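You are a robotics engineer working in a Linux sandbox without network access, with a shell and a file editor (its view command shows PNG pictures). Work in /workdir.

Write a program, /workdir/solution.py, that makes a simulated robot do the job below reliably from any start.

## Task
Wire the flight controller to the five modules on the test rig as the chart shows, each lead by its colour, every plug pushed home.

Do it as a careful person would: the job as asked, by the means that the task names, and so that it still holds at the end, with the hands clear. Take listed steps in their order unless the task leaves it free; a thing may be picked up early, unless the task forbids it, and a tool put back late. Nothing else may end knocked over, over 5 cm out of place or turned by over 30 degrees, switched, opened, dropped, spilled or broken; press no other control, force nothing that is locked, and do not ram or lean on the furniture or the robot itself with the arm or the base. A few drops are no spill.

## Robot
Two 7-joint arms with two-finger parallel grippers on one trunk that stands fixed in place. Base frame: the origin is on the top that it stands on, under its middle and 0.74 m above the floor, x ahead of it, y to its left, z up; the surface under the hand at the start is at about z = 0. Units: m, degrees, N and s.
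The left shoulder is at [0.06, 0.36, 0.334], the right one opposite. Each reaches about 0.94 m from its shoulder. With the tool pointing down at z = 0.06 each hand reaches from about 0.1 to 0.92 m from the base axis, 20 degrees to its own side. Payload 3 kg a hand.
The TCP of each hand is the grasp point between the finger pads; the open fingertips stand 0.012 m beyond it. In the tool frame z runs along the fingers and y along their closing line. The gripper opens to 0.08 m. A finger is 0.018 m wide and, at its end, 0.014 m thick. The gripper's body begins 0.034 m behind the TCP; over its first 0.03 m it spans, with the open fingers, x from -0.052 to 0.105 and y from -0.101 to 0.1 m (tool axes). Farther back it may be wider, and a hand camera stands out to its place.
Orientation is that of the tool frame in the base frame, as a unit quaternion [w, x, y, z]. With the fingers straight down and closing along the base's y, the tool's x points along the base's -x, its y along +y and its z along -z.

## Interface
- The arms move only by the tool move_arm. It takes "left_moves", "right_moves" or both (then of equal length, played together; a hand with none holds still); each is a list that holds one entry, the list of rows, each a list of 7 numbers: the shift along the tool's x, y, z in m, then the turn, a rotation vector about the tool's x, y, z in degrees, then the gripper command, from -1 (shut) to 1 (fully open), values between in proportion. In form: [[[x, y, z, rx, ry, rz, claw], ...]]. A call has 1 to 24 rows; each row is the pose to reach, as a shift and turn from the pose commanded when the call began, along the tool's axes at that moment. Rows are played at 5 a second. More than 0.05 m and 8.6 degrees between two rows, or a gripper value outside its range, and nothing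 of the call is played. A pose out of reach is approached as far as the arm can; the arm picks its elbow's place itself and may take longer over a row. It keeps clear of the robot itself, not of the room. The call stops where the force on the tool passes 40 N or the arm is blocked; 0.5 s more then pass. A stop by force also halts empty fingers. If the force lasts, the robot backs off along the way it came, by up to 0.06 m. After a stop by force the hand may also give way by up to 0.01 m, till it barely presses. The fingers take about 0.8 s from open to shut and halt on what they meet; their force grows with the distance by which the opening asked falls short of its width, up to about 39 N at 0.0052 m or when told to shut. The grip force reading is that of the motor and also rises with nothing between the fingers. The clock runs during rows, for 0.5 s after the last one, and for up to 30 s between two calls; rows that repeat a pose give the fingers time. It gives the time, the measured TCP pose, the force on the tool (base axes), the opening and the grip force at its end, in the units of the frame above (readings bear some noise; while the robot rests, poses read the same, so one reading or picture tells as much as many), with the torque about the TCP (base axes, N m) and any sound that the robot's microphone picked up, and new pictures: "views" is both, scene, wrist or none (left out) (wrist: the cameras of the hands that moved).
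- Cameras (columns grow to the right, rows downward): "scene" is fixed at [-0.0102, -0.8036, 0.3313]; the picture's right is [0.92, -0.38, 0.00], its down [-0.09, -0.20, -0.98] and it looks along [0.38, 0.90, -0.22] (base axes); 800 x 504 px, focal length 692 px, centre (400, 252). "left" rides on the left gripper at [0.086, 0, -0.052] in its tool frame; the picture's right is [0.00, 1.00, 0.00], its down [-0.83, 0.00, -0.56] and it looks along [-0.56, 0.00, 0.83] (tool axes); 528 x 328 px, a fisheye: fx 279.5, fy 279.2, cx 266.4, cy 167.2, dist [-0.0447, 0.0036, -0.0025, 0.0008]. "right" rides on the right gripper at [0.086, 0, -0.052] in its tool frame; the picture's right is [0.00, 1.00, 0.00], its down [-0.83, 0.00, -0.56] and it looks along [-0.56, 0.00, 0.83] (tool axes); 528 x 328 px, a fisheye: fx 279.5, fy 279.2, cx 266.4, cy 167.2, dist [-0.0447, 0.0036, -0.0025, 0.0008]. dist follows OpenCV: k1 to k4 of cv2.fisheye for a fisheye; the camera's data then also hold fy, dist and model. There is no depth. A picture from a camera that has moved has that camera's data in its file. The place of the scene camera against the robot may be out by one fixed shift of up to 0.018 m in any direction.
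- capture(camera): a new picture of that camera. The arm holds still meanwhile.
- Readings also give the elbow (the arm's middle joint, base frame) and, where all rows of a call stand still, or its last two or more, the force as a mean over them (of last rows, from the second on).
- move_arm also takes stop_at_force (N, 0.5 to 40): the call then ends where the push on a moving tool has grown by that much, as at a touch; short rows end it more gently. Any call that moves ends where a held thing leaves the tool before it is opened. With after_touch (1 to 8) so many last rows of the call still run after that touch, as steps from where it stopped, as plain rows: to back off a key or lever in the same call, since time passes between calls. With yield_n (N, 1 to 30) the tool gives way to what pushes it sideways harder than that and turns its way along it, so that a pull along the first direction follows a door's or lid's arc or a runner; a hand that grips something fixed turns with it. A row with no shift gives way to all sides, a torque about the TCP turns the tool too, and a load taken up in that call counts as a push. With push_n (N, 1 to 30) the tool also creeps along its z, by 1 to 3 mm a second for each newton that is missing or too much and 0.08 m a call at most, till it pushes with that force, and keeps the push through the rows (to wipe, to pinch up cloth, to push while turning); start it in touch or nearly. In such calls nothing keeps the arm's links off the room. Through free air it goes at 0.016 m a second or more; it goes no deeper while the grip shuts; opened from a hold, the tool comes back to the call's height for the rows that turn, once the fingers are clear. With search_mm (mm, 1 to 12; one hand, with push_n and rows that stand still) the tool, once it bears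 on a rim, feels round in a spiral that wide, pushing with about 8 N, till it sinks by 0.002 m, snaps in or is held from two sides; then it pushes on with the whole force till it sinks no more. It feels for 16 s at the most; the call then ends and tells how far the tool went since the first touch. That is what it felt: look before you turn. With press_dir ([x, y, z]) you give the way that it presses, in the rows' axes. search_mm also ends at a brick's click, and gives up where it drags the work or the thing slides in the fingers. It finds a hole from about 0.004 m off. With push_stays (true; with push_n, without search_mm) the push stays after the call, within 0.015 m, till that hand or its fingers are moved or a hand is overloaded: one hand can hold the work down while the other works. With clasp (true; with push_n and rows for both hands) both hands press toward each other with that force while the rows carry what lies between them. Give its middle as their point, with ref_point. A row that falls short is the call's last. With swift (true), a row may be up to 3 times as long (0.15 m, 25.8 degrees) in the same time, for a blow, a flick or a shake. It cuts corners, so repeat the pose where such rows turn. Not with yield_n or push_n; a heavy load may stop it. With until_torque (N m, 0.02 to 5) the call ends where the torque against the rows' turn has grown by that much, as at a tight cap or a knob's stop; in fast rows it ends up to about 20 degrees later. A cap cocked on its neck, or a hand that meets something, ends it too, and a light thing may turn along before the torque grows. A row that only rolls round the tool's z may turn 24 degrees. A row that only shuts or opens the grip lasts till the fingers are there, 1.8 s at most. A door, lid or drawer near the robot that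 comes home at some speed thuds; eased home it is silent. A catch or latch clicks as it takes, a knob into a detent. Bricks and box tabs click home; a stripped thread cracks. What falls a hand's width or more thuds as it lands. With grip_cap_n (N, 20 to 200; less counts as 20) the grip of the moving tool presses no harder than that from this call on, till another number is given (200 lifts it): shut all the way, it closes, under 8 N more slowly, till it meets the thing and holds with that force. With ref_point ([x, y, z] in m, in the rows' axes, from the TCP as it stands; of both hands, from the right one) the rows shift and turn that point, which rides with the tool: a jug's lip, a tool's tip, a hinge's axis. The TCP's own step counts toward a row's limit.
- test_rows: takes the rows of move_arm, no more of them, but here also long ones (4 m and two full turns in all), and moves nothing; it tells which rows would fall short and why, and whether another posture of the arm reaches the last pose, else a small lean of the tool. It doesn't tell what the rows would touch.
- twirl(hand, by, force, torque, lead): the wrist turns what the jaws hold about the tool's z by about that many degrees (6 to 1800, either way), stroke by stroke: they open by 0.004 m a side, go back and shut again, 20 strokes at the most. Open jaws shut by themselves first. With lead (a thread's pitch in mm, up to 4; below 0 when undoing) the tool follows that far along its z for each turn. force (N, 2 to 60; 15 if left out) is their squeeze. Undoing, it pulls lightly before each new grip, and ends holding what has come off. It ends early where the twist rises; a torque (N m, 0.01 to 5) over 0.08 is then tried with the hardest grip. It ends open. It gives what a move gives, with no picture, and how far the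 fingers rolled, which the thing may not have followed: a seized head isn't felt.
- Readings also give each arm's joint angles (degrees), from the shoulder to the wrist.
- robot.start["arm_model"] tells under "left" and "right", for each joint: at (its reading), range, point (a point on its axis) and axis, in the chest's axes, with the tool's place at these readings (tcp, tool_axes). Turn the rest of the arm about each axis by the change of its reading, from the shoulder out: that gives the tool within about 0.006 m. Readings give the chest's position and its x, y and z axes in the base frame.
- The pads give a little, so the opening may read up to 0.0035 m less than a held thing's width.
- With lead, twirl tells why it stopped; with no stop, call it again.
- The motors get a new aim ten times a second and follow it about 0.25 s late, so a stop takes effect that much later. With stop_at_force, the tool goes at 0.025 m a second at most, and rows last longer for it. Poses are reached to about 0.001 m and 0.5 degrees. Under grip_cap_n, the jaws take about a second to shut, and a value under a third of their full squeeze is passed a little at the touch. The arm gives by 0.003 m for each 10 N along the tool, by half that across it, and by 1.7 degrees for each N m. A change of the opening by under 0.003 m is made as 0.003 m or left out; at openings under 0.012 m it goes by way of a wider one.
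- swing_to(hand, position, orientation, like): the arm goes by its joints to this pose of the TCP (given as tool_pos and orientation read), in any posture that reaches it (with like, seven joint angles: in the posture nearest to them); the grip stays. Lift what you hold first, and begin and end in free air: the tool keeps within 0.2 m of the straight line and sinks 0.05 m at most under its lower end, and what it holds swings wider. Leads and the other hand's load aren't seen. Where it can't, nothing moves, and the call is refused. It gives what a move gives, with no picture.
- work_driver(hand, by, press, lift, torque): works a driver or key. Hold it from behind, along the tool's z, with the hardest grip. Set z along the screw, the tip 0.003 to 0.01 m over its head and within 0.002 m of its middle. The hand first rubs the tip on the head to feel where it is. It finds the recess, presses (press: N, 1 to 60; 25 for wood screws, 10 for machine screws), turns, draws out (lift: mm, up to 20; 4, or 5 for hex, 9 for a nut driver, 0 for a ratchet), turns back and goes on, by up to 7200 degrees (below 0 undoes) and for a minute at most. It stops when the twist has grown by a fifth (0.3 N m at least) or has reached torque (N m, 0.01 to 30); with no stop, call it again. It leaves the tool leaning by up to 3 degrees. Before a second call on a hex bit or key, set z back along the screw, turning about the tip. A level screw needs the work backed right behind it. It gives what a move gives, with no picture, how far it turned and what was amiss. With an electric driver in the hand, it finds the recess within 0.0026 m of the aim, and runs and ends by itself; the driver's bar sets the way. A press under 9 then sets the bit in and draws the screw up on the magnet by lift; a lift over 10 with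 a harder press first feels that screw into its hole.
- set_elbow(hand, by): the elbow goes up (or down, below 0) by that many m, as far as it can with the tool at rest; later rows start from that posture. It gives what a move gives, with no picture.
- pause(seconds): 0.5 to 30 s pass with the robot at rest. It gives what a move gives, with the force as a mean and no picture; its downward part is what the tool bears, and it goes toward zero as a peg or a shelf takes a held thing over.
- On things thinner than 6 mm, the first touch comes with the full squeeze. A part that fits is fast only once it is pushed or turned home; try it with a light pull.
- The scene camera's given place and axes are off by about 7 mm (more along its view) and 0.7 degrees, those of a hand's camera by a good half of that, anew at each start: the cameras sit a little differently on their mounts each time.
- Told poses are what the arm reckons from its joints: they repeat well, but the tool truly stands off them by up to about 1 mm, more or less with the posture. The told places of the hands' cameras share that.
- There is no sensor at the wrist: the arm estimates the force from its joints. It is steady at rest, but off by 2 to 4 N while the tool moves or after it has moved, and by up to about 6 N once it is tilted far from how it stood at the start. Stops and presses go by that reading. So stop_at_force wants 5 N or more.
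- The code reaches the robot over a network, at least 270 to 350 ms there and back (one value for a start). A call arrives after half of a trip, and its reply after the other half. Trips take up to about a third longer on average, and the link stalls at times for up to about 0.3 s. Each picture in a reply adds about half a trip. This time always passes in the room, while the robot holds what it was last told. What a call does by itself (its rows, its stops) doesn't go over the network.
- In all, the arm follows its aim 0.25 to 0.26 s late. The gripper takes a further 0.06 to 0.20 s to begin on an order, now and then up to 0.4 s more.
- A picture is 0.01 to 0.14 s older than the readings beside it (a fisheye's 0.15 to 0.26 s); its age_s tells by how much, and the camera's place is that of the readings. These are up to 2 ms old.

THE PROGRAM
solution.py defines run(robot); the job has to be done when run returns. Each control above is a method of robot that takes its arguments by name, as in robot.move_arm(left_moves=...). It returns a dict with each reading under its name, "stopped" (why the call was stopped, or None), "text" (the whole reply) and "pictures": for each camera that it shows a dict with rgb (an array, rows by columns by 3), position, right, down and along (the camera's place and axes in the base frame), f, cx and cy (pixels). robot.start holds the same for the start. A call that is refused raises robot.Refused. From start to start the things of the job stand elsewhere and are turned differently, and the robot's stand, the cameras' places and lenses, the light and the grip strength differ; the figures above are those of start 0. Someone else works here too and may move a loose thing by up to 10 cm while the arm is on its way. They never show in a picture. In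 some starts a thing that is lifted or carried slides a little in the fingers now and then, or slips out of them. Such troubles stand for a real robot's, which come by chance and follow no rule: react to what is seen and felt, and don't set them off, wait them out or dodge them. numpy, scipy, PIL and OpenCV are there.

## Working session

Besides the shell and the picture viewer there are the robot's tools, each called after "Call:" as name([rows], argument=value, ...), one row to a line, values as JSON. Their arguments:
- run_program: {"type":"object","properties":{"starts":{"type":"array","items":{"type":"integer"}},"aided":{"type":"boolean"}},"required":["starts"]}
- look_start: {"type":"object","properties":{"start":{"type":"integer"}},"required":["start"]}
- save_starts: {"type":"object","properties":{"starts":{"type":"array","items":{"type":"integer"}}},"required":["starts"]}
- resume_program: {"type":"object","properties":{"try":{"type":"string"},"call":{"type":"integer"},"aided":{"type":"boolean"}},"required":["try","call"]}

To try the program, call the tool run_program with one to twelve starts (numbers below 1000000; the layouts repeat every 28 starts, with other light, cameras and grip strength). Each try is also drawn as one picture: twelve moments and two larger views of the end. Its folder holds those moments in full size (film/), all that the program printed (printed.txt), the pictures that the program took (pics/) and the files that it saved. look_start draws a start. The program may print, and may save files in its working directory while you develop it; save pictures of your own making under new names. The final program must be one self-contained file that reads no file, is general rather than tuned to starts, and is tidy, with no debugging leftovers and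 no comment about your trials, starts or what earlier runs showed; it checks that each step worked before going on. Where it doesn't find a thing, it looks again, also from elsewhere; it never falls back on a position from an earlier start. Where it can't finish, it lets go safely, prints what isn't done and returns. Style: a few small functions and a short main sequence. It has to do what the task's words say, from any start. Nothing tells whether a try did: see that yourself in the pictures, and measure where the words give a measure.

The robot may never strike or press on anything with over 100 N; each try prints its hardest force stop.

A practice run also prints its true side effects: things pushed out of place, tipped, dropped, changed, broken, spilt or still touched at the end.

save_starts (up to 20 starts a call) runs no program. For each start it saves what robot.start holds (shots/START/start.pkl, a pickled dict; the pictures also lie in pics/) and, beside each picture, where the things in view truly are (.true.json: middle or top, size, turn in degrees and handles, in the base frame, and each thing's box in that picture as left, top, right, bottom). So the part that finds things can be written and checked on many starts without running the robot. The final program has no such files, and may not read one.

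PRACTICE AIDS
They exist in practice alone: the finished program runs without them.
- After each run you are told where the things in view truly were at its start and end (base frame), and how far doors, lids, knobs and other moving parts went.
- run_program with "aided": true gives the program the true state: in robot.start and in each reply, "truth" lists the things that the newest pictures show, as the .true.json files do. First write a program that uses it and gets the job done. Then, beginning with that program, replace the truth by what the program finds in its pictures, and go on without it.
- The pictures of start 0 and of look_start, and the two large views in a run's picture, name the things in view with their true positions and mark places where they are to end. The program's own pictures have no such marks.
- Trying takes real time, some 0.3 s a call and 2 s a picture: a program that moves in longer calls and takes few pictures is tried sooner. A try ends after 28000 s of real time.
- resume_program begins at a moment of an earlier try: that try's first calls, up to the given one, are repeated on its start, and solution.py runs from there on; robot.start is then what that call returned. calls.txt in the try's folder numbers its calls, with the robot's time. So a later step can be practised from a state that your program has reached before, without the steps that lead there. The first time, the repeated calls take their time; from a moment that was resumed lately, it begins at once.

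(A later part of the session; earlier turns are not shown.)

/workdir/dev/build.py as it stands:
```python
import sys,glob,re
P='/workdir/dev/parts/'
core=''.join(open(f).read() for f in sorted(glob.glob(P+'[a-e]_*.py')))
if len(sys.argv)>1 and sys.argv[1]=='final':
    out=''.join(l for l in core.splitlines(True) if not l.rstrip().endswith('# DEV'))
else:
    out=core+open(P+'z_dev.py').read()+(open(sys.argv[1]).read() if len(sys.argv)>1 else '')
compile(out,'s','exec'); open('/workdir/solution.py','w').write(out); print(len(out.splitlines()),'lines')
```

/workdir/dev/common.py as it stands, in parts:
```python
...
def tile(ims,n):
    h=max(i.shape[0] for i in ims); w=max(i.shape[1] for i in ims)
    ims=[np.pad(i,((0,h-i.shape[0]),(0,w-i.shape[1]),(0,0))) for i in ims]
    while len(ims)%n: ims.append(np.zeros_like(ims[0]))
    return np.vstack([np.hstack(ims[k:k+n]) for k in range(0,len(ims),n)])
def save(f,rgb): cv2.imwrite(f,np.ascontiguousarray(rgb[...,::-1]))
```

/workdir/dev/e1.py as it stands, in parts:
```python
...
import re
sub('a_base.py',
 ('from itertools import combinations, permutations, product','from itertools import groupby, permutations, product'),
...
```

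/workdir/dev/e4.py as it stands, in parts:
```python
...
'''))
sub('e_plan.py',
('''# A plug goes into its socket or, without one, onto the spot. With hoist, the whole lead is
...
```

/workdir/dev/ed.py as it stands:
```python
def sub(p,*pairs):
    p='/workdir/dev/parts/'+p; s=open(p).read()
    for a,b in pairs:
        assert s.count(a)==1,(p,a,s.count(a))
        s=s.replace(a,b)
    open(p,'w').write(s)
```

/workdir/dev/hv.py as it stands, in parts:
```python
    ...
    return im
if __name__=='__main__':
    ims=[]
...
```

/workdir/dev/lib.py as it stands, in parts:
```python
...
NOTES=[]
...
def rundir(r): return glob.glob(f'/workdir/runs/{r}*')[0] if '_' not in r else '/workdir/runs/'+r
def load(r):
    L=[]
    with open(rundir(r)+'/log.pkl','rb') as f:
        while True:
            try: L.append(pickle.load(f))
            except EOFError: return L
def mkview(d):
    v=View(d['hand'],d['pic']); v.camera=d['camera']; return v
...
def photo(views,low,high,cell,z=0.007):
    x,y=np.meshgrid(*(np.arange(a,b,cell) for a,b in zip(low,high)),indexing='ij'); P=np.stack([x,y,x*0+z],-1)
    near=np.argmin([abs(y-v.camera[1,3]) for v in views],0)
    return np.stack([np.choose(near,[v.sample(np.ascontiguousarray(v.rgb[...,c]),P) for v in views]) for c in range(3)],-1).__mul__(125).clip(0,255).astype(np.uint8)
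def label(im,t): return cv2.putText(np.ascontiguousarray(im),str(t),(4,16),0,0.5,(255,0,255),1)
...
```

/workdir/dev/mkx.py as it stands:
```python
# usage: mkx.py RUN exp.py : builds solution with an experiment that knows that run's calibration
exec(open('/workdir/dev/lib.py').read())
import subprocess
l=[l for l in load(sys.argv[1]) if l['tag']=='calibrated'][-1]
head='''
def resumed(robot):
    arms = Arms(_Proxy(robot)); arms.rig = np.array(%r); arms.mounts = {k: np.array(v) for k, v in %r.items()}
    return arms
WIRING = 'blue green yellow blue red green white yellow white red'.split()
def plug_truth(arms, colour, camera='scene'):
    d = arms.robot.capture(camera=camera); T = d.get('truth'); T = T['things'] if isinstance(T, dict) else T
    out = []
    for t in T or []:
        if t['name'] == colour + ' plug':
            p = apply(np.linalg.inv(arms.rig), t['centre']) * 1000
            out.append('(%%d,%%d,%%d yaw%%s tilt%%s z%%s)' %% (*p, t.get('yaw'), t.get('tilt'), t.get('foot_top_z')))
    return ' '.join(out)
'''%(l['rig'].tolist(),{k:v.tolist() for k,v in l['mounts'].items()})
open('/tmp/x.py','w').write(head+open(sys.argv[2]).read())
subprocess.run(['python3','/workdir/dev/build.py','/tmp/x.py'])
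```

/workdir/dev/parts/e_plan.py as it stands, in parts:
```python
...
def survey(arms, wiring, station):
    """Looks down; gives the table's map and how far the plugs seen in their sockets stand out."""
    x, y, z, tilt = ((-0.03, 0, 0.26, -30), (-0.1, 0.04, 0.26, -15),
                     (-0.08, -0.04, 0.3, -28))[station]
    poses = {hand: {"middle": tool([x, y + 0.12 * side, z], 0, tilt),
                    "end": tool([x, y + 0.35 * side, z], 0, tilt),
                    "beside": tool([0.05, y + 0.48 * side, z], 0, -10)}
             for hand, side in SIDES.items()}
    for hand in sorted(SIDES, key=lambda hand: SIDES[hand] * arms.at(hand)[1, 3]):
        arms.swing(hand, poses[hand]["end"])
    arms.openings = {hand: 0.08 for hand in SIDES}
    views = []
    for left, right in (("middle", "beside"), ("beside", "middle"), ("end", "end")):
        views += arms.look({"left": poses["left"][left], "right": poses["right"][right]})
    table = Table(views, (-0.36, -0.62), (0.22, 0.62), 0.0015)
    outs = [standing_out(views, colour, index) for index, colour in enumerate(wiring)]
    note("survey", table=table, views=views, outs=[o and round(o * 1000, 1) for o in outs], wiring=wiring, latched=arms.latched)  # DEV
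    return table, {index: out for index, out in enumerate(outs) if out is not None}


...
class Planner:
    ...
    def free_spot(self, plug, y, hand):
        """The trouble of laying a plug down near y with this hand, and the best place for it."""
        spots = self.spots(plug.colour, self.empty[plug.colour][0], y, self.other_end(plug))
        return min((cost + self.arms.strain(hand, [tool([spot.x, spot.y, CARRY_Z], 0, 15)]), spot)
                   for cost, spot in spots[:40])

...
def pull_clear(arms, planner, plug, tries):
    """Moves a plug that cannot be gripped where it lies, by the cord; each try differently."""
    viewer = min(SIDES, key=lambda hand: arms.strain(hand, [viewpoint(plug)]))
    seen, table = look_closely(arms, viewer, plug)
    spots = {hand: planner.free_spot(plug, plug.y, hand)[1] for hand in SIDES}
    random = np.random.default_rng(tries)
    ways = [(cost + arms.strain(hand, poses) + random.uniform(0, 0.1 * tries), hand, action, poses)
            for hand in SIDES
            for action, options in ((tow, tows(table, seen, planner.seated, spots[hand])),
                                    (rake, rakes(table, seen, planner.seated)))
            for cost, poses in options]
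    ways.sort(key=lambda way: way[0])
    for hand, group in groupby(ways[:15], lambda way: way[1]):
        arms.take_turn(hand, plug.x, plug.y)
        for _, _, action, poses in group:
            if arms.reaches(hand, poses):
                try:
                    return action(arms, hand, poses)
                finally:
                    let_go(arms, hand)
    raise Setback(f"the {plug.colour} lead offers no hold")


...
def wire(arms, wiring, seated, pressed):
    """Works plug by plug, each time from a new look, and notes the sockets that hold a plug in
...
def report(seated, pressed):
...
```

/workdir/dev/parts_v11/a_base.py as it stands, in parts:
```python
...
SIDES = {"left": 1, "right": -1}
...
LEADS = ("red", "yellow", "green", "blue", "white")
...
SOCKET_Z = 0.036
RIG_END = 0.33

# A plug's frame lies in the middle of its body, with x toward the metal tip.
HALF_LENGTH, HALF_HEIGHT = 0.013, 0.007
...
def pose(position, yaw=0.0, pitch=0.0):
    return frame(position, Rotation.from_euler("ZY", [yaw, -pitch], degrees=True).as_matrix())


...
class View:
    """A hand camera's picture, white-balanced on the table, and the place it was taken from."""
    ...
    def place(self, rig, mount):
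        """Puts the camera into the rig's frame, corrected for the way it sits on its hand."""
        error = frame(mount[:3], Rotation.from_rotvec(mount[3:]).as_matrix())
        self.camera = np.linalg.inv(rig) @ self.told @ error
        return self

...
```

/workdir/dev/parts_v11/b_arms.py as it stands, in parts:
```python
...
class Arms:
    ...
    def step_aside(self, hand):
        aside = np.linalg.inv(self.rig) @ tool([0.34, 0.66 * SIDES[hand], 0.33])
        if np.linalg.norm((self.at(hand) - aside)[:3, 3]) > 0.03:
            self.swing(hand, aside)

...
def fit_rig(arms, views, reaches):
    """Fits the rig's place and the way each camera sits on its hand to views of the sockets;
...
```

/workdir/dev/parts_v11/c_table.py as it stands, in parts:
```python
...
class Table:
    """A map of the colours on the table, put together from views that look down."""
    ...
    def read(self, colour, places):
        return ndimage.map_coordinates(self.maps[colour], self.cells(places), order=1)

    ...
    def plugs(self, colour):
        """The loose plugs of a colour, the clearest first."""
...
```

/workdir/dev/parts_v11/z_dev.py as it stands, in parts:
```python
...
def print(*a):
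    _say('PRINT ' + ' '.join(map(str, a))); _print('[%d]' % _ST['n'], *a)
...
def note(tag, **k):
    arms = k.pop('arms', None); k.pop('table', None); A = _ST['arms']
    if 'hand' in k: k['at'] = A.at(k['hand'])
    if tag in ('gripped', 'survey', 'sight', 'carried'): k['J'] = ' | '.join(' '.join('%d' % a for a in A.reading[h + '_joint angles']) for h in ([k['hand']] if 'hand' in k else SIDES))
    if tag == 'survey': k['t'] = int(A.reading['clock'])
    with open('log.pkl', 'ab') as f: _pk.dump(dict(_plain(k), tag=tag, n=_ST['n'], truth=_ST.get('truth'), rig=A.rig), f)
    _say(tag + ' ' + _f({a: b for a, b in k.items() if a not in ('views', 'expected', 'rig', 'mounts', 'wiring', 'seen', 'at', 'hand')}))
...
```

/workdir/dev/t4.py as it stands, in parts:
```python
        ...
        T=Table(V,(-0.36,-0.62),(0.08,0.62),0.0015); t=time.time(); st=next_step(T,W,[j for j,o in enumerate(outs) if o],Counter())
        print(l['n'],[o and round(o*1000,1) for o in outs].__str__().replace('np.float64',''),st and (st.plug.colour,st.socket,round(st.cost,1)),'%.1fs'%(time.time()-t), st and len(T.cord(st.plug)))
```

View /workdir/pics/a.png

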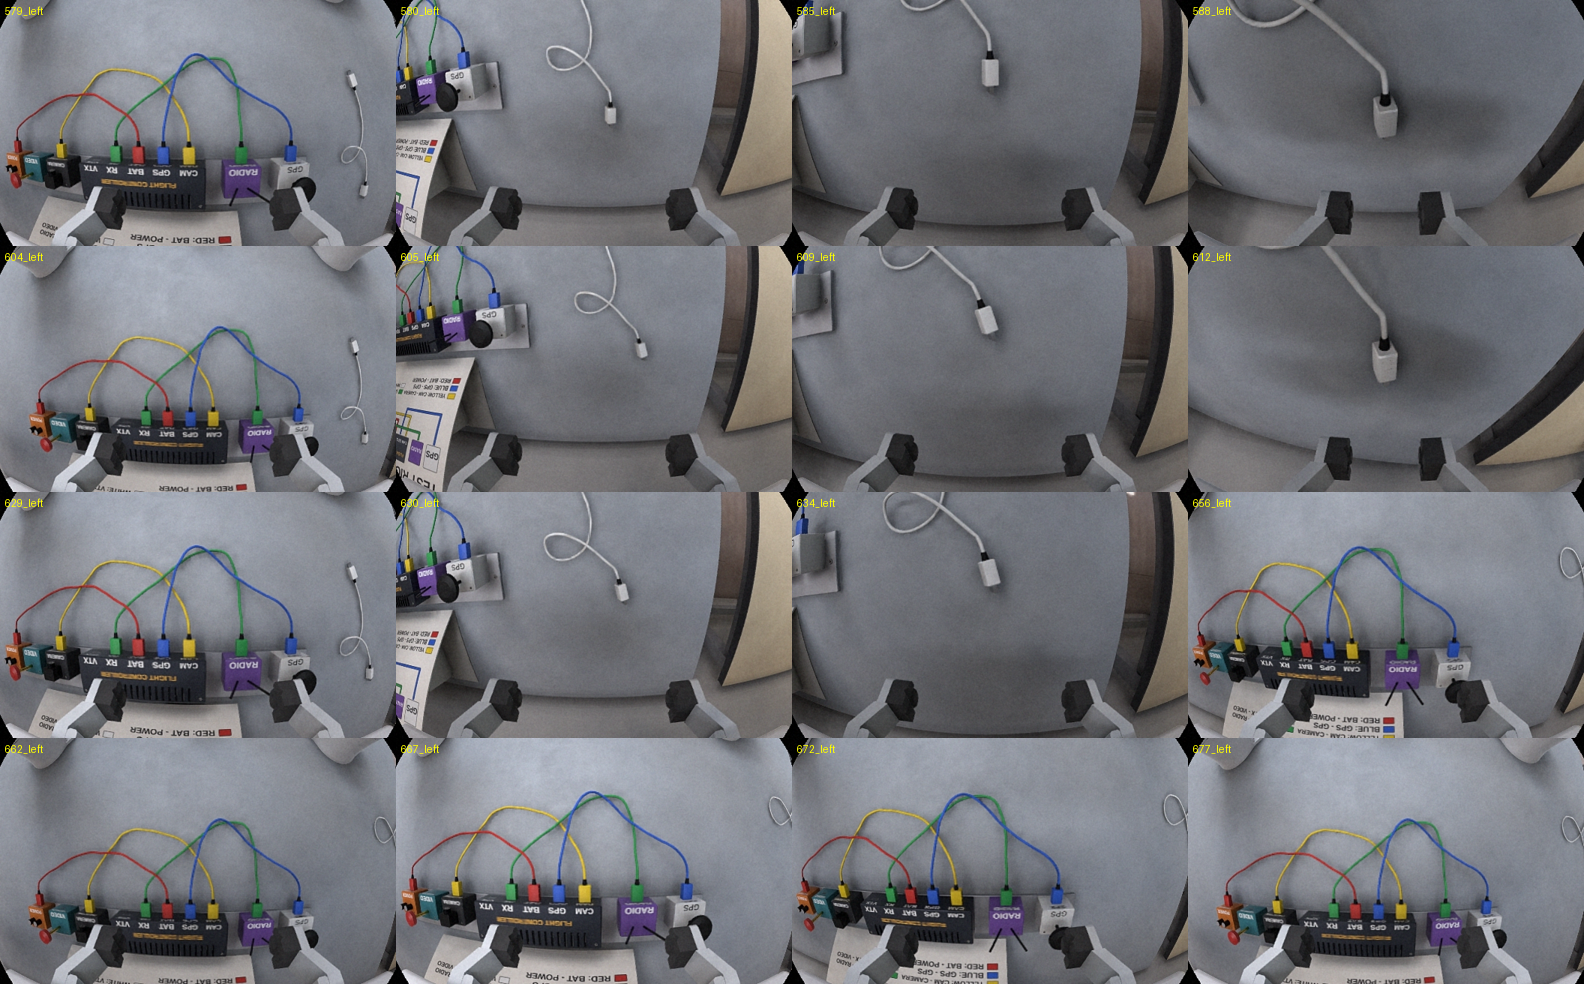

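```bash
cd /workdir && cat dev/lib.py && python3 dev/build.py && cat > dev/t20.py <<'EOF'
exec(open('/workdir/dev/lib.py').read())
ims=[]
for r in sys.argv[1:]:
    L=load(r); l=[l for l in L if l['tag']=='survey'][4]
    V=[mkview(v) for v in l['views']]
    lo,hi,c=(-0.46,-0.95),(0.34,0.95),0.0024
    T=Table(V,lo,hi,c)
    im=photo(V,lo,hi,c)
    ims.append(label(im,r+' rig %.3f %.3f'%tuple(l['rig'][:2,3])))
C.save('/workdir/pics/a.png',C.tile(ims,2))
EOF
python3 dev/t20.py 040_start225 040_start227 040_start232 040_start242 040_start249 040_start251 039_start203 039_start205
```

```text
import sys,glob,pickle,time; sys.path.insert(0,'/workdir/dev')
import common as C
for f in sorted(glob.glob('/workdir/dev/parts/[a-e]_*.py')): exec(compile(open(f).read(),f,'exec'))
NOTES=[]
def note(tag,**k): NOTES.append((tag,k))
np.set_printoptions(suppress=True,linewidth=200,precision=2)
def rundir(r): return glob.glob(f'/workdir/runs/{r}*')[0] if '_' not in r else '/workdir/runs/'+r
def load(r):
    L=[]
    with open(rundir(r)+'/log.pkl','rb') as f:
        while True:
            try: L.append(pickle.load(f))
            except EOFError: return L
def mkview(d):
    v=View(d['hand'],d['pic']); v.camera=d['camera']; return v
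COL=dict(red=(255,0,0),yellow=(255,255,0),green=(0,255,0),blue=(60,60,255),white=(255,255,255),black=(0,0,0))
def outline(im,T,plugs):
    for p in plugs:
        q=(laid(p[1:4],np.array([[.013,.009],[.023,0],[.013,-.009],[-.013,-.009],[-.013,.009]]))[0]-T.low)/T.cell
        cv2.polylines(im,[q[:,::-1].round().astype(np.int32)],True,(255,0,255),1)
    return im[::-1,::-1].copy()
def draw(T,plugs=()):
    im=np.full((*T.maps['red'].shape,3),110.)
    for c,m in T.maps.items(): im=im*(1-m[...,None])+m[...,None]*np.array(COL[c])
    return outline(im.astype(np.uint8).copy(),T,plugs)
def photo(views,low,high,cell,z=0.007):
    x,y=np.meshgrid(*(np.arange(a,b,cell) for a,b in zip(low,high)),indexing='ij'); P=np.stack([x,y,x*0+z],-1)
    near=np.argmin([abs(y-v.camera[1,3]) for v in views],0)
    return np.stack([np.choose(near,[v.sample(np.ascontiguousarray(v.rgb[...,c]),P) for v in views]) for c in range(3)],-1).__mul__(125).clip(0,255).astype(np.uint8)
def label(im,t): return cv2.putText(np.ascontiguousarray(im),str(t),(4,16),0,0.5,(255,0,255),1)
def heldpic(v,T,k=4,mark=True):
    c=v.pixels(T[:3,3]).round().astype(int); o=c-45; o=o.clip(0,[437,237])
    im=cv2.resize((v.rgb[o[1]:o[1]+90,o[0]:o[0]+90]*140).clip(0,255).astype(np.uint8),None,fx=k,fy=k,interpolation=cv2.INTER_CUBIC)
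    if mark:
        for pts,_ in EDGES:
            for q in v.pixels(apply(T,pts)): cv2.circle(im,tuple(((q-o+.5)*k-.5).round().astype(int).tolist()),1,(255,0,255),-1)
    return im[::-1,::-1].copy()
1371 lines
```

View /workdir/pics/a.png

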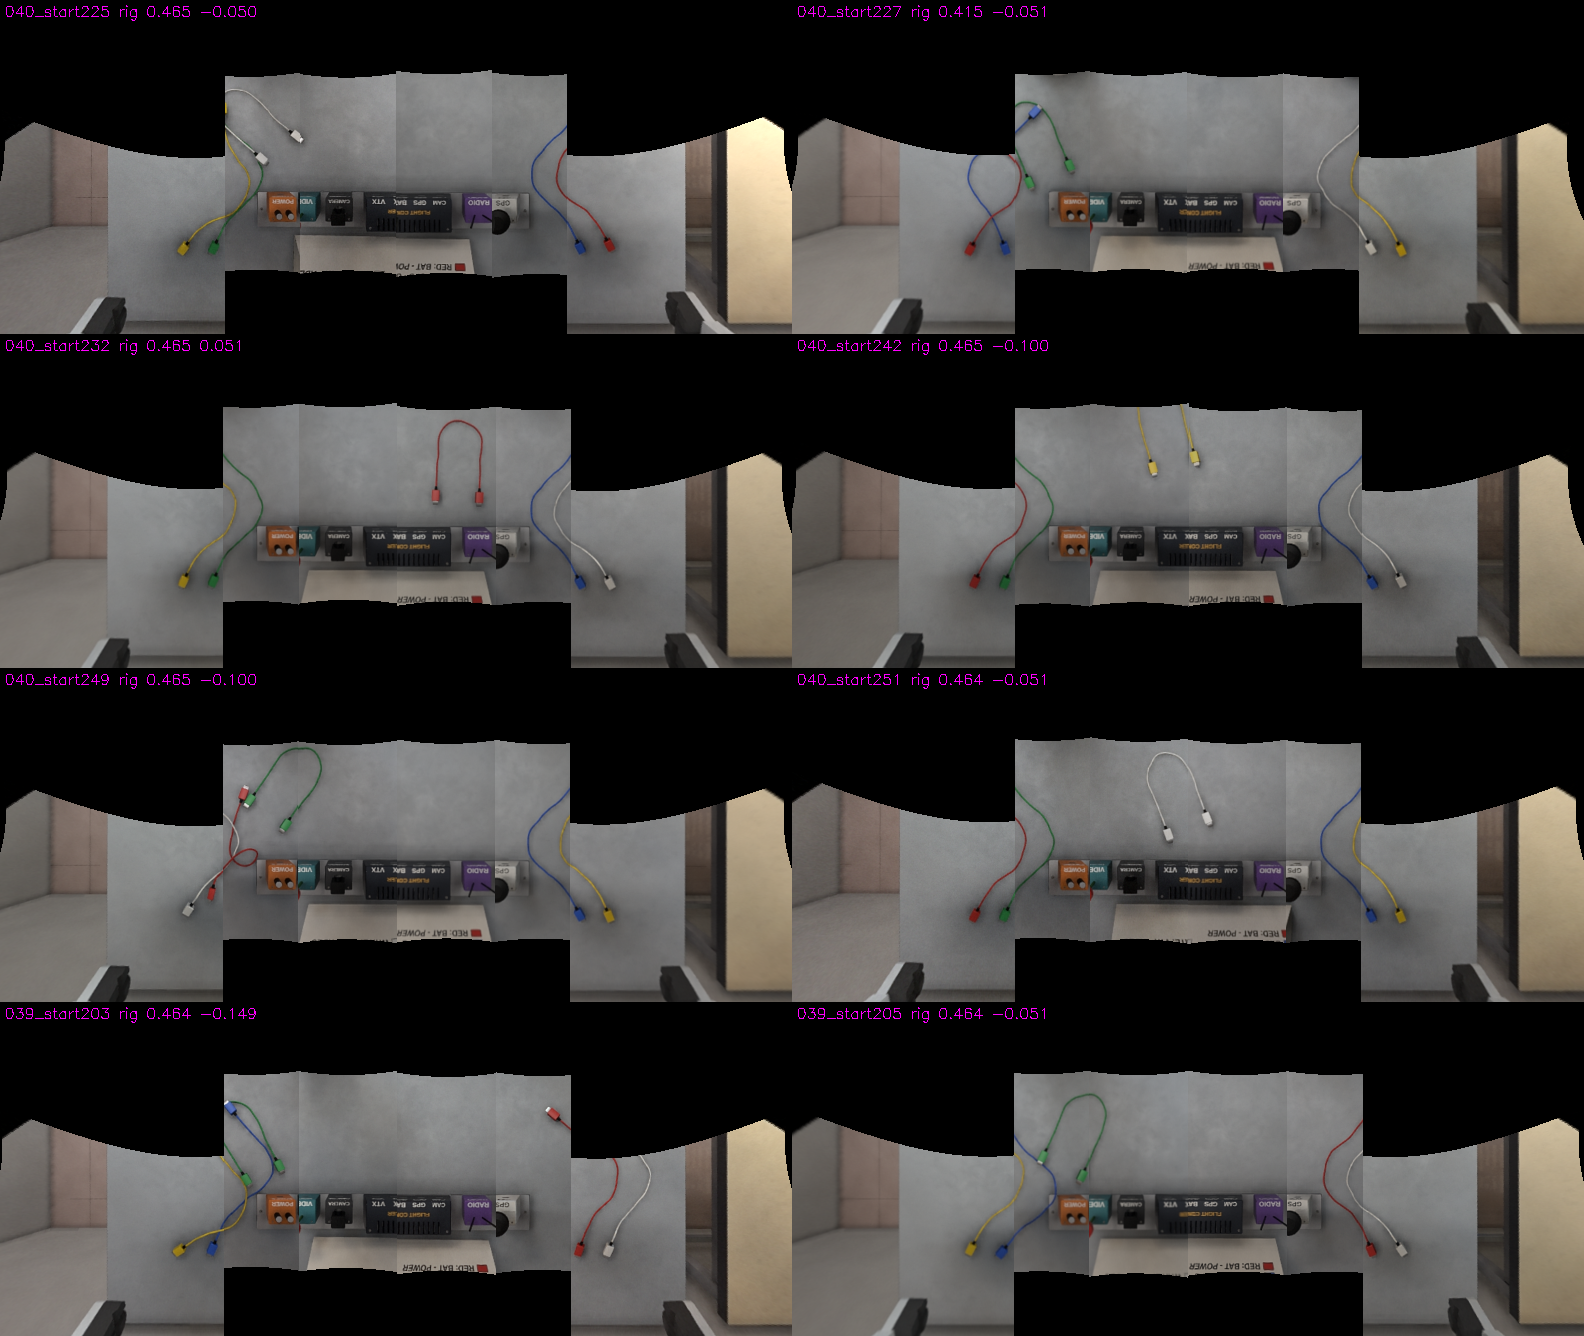

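```bash
cd /workdir && python3 - <<'EOF'
exec(open('dev/ed.py').read())
sub('a_base.py',("RIG_END = 0.33\n","RIG_END = 0.33\nTABLE_END = 0.685\n"))
sub('e_plan.py',
 ("table = Table(views, (-0.36, -0.62), (0.22, 0.62), 0.0015)","table = Table(views, (-0.36, -TABLE_END), (0.22, TABLE_END), 0.0015)"),
 ("""    spots = {hand: planner.free_spot(plug, plug.y, hand)[1] for hand in SIDES}
""","""    spots = {hand: planner.free_spot(plug, np.clip(plug.y, -RIG_END, RIG_END), hand)[1]
             for hand in SIDES}
"""))
EOF
cat > dev/t21.py <<'EOF'
exec(open('/workdir/dev/lib.py').read())
from multiprocessing import Pool
def f(r):
    out=[]
    S=[l for l in load(r) if l['tag']=='survey']
    for l in S[1::3]:
        V=[mkview(v) for v in l['views']]
        T=Table(V,(-0.36,-TABLE_END),(0.22,TABLE_END),0.0015)
        y=T.low[1]+np.arange(T.maps['red'].shape[1])*T.cell
        edge=abs(y)>0.62
        m={c:round(float(T.maps[c][:,edge].sum())) for c in LEADS if T.maps[c][:,edge].sum()>15}
        ps=[(p.colour,round(p.x,3),round(p.y,3),round(p.score,2)) for c in m for p in T.plugs(c) if abs(p.y)>0.6]
        if m: out.append((l['n'],m,ps))
    return r,len(S[1::3]),out
if __name__=='__main__':
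    R=[d.split('/')[-1] for d in sorted(glob.glob('/workdir/runs/040_*')+glob.glob('/workdir/runs/039_*'))]
    with Pool(4) as p:
        for r,n,o in p.imap(f,R): print(r,n,str(o).replace('np.float64','')[:300])
EOF
nproc; time python3 dev/t21.py
```

```text
2
039_start193 6 []
039_start194 5 []
039_start196 5 []
039_start197 8 []
039_start198 5 []
039_start200 5 []
039_start203 6 []
039_start205 5 []
039_start209 6 []
039_start210 5 []
039_start213 5 []
039_start215 5 []
040_start225 5 []
040_start227 6 []
040_start229 7 []
040_start230 5 []
040_start232 5 []
040_start235 6 [(264, {'white': 19}, [])]
040_start236 5 []
040_start239 5 []
040_start242 6 []
040_start248 5 []
040_start249 6 []
040_start251 5 []
real	1m22.137s
user	2m32.190s
sys	0m3.478s
```

```bash
cd /workdir && cat > dev/offcal.py <<'EOF'
# usage: offcal.py RUN rigx rigy : calibration from a final-build run's pictures -> log.pkl
exec(open('/workdir/dev/lib.py').read())
import json
from PIL import Image
d=rundir(sys.argv[1])
def pic(n):
    j=json.load(open(f'{d}/pics/{n}.json')); j['rgb']=np.array(Image.open(f'{d}/pics/{n}.png').convert('RGB'))
    return View(n.split('_')[1],j)
class A: pass
a=A(); a.rig=pose([float(sys.argv[2]),float(sys.argv[3]),0]); a.mounts={h:np.zeros(6) for h in SIDES}
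names=[f.split('/')[-1][:-4] for f in sorted(glob.glob(d+'/pics/*.png'))]
V=[pic(n) for n in names if 5<int(n[:3])<38]
print(fit_rig(a,V,(0.018,0.008,0.003)),a.rig[:2,3],NOTES[-1][1]['counts'])
pickle.dump(dict(tag='calibrated',rig=a.rig,mounts=a.mounts,n=0),open(d+'/log.pkl','wb'))
if len(sys.argv)>4:
    W=[pic(n).place(a.rig,a.mounts[n.split('_')[1]]) for n in names if n[:3] in sys.argv[4:]]
    T=Table(W,(-0.36,-TABLE_END),(0.22,TABLE_END),0.0015); print(T.plugs('white'))
EOF
python3 dev/offcal.py 041_start272 0.465 -0.05 656 657 659
cat > dev/x_go.py <<'EOF'
def run(robot):
    arms = resumed(robot); _ST['arms'] = arms
    seated, pressed = set(), set()
    global survey, advance
    old, old_advance, count = survey, advance, [0]
    def survey(*a):
        r = old(*a); count[0] += 1
        if count[0] == 1: arms.latched = len(r[1])
        return r
    def advance(arms, planner, colour, failed):
        if count[0] == 1 and TOW:
            return pull_clear(arms, planner, max(planner.loose[colour], key=lambda p: p.x), 3)
        return old_advance(arms, planner, colour, failed)
    wire(arms, WIRING, seated, pressed)
    for hand in SIDES: arms.step_aside(hand)
    report(seated, pressed)
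TOW = True
EOF
python3 dev/mkx.py 041_start272 dev/x_go.py
```

```text
True [ 0.46 -0.05] Counter({'left': 38, 'right': 35})
[Plug(colour='white', x=np.float64(-0.12140639671463106), y=np.float64(0.6731232488918316), heading=np.float64(54.77022879197028), score=np.float32(1.134662), z=0.007, pitch=0.0)]
1403 lines
```

Call:
resume_program(try="041_start272", call=566)

```text
start 272: the program ran to its end; ended at 2392 s after 349 calls; force stops 0; side effects: none; picture: runs/042_start272/film.png
truly, at the start (base frame, m): yellow lead middle [0.208, -0.106, 0.004]; yellow plug middle [0.311, -0.033, 0.007], turned -76.0 degrees; yellow plug middle [0.326, -0.135, 0.007], turned -80.0 degrees; blue lead middle [0.344, 0.354, 0.003]; blue plug middle [0.468, 0.347, 0.007], turned -118.0 degrees; blue plug middle [0.419, 0.255, 0.007], turned -118.0 degrees; red lead middle [0.249, 0.096, 0.003]; red plug middle [0.343, 0.177, 0.007], turned -74.0 degrees; red plug middle [0.371, 0.077, 0.007], turned -74.0 degrees; green lead middle [0.253, -0.312, 0.003]; green plug middle [0.376, -0.306, 0.007], turned -112.0 degrees; green plug middle [0.338, -0.402, 0.007], turned -112.0 degrees; white lead middle [0.252, -0.03, 0.003]; white plug middle [0.361, 0.029, 0.007], turned -87.0 degrees; white plug middle [0.366, -0.075, 0.007], turned -87.0 degrees; wiring chart middle [0.665, -0.069, 0.133], turned -89.0 degrees
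truly, at the end (base frame, m): yellow lead middle [0.356, -0.066, 0.014]; yellow plug middle [0.452, 0.055, 0.036], turned -90.0 degrees; yellow plug middle [0.452, -0.185, 0.036], turned -91.0 degrees; blue lead middle [0.356, 0.1, 0.025]; blue plug middle [0.452, 0.22, 0.036], turned 90.0 degrees; blue plug middle [0.452, 0.015, 0.036], turned -90.0 degrees; red lead middle [0.376, -0.18, 0.02]; red plug middle [0.452, -0.025, 0.036], turned -90.0 degrees; red plug middle [0.452, -0.335, 0.036], turned -90.0 degrees; green lead middle [0.354, 0.054, 0.018]; green plug middle [0.452, 0.135, 0.036], turned -90.0 degrees; green plug middle [0.452, -0.065, 0.036], turned 90.0 degrees; white lead middle [0.351, -0.161, 0.028]; white plug middle [0.452, -0.26, 0.036], turned 90.0 degrees; white plug middle [0.452, -0.105, 0.036], turned 90.0 degrees
[80] Trying again: the plug has slid back in the fingers.
[349] All five leads are plugged in and pushed home.
```

```bash
cd /workdir && python3 dev/tl.py 042_start272 | cut -c1-260; sed -i 's/^TOW = True/TOW = False/' dev/x_go.py && python3 dev/mkx.py 041_start272 dev/x_go.py
```

```text
5 ######.#.# L0
27 ######.#.# L8 $2.5 w(-64,552,105) L/22/0 8 ^-200,25 b1.65 held(0.75,-9,44.8) nohole nohole held(0.9,-9,44.8) nohole nohole nohole nohole feel8.14 !f [76>-207,-90,16 short15 F0,2,4] => the plug has slid back in the fing
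86 ######.#.# L8 $3.3 w(-260,-75,-113) L/12/0 6 ^-215,-90 b1.5 held(0.6,-1.35,16) nohole nohole nohole !f feel0.207 nohole nohole nohole SNAP16/-11.9 SNAP1/-17.5
136 ########.# L9 $1.3 w(-199,-52,-111) L/22/0 8 b1.05 SNAP7/-13.6 SNAP1/-18.4
172 ########## L10
347 ########## L10 => All five leads are plugged in and 
1403 lines
```

Call:
resume_program(try="041_start272", call=598)

```text
start 272: the program ran to its end; ended at 2356 s after 294 calls; force stops 0; side effects: none; picture: runs/043_start272/film.png
truly, at the start (base frame, m): yellow lead middle [0.208, -0.106, 0.004]; yellow plug middle [0.311, -0.033, 0.007], turned -76.0 degrees; yellow plug middle [0.326, -0.135, 0.007], turned -80.0 degrees; blue lead middle [0.344, 0.354, 0.003]; blue plug middle [0.468, 0.347, 0.007], turned -118.0 degrees; blue plug middle [0.419, 0.255, 0.007], turned -118.0 degrees; red lead middle [0.249, 0.096, 0.003]; red plug middle [0.343, 0.177, 0.007], turned -74.0 degrees; red plug middle [0.371, 0.077, 0.007], turned -74.0 degrees; green lead middle [0.253, -0.312, 0.003]; green plug middle [0.376, -0.306, 0.007], turned -112.0 degrees; green plug middle [0.338, -0.402, 0.007], turned -112.0 degrees; white lead middle [0.252, -0.03, 0.003]; white plug middle [0.361, 0.029, 0.007], turned -87.0 degrees; white plug middle [0.366, -0.075, 0.007], turned -87.0 degrees; wiring chart middle [0.665, -0.069, 0.133], turned -89.0 degrees
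truly, at the end (base frame, m): yellow lead middle [0.357, -0.065, 0.013]; yellow plug middle [0.452, 0.055, 0.036], turned -90.0 degrees; yellow plug middle [0.452, -0.185, 0.036], turned -90.0 degrees; blue lead middle [0.356, 0.101, 0.025]; blue plug middle [0.452, 0.22, 0.036], turned 90.0 degrees; blue plug middle [0.452, 0.015, 0.036], turned -90.0 degrees; red lead middle [0.377, -0.18, 0.019]; red plug middle [0.452, -0.025, 0.036], turned -90.0 degrees; red plug middle [0.452, -0.335, 0.036], turned -90.0 degrees; green lead middle [0.354, 0.055, 0.017]; green plug middle [0.452, 0.135, 0.036], turned -90.0 degrees; green plug middle [0.452, -0.065, 0.036], turned 89.0 degrees; white lead middle [0.345, -0.173, 0.023]; white plug middle [0.452, -0.26, 0.036], turned 90.0 degrees; white plug middle [0.452, -0.105, 0.036], turned 90.0 degrees
[294] All five leads are plugged in and pushed home.
```

```bash
cd /workdir && mkdir -p dev/parts_v12 && cp dev/parts/* dev/parts_v12/ && python3 dev/build.py final && grep -c "note(\|DEV" solution.py; awk 'length>100' solution.py; python3 -c "import solution; print('ok')"; md5sum solution.py
```

```text
1300 lines
0
ok
1c9b0f54664a2109d5302201ead4f7bb  solution.py
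```

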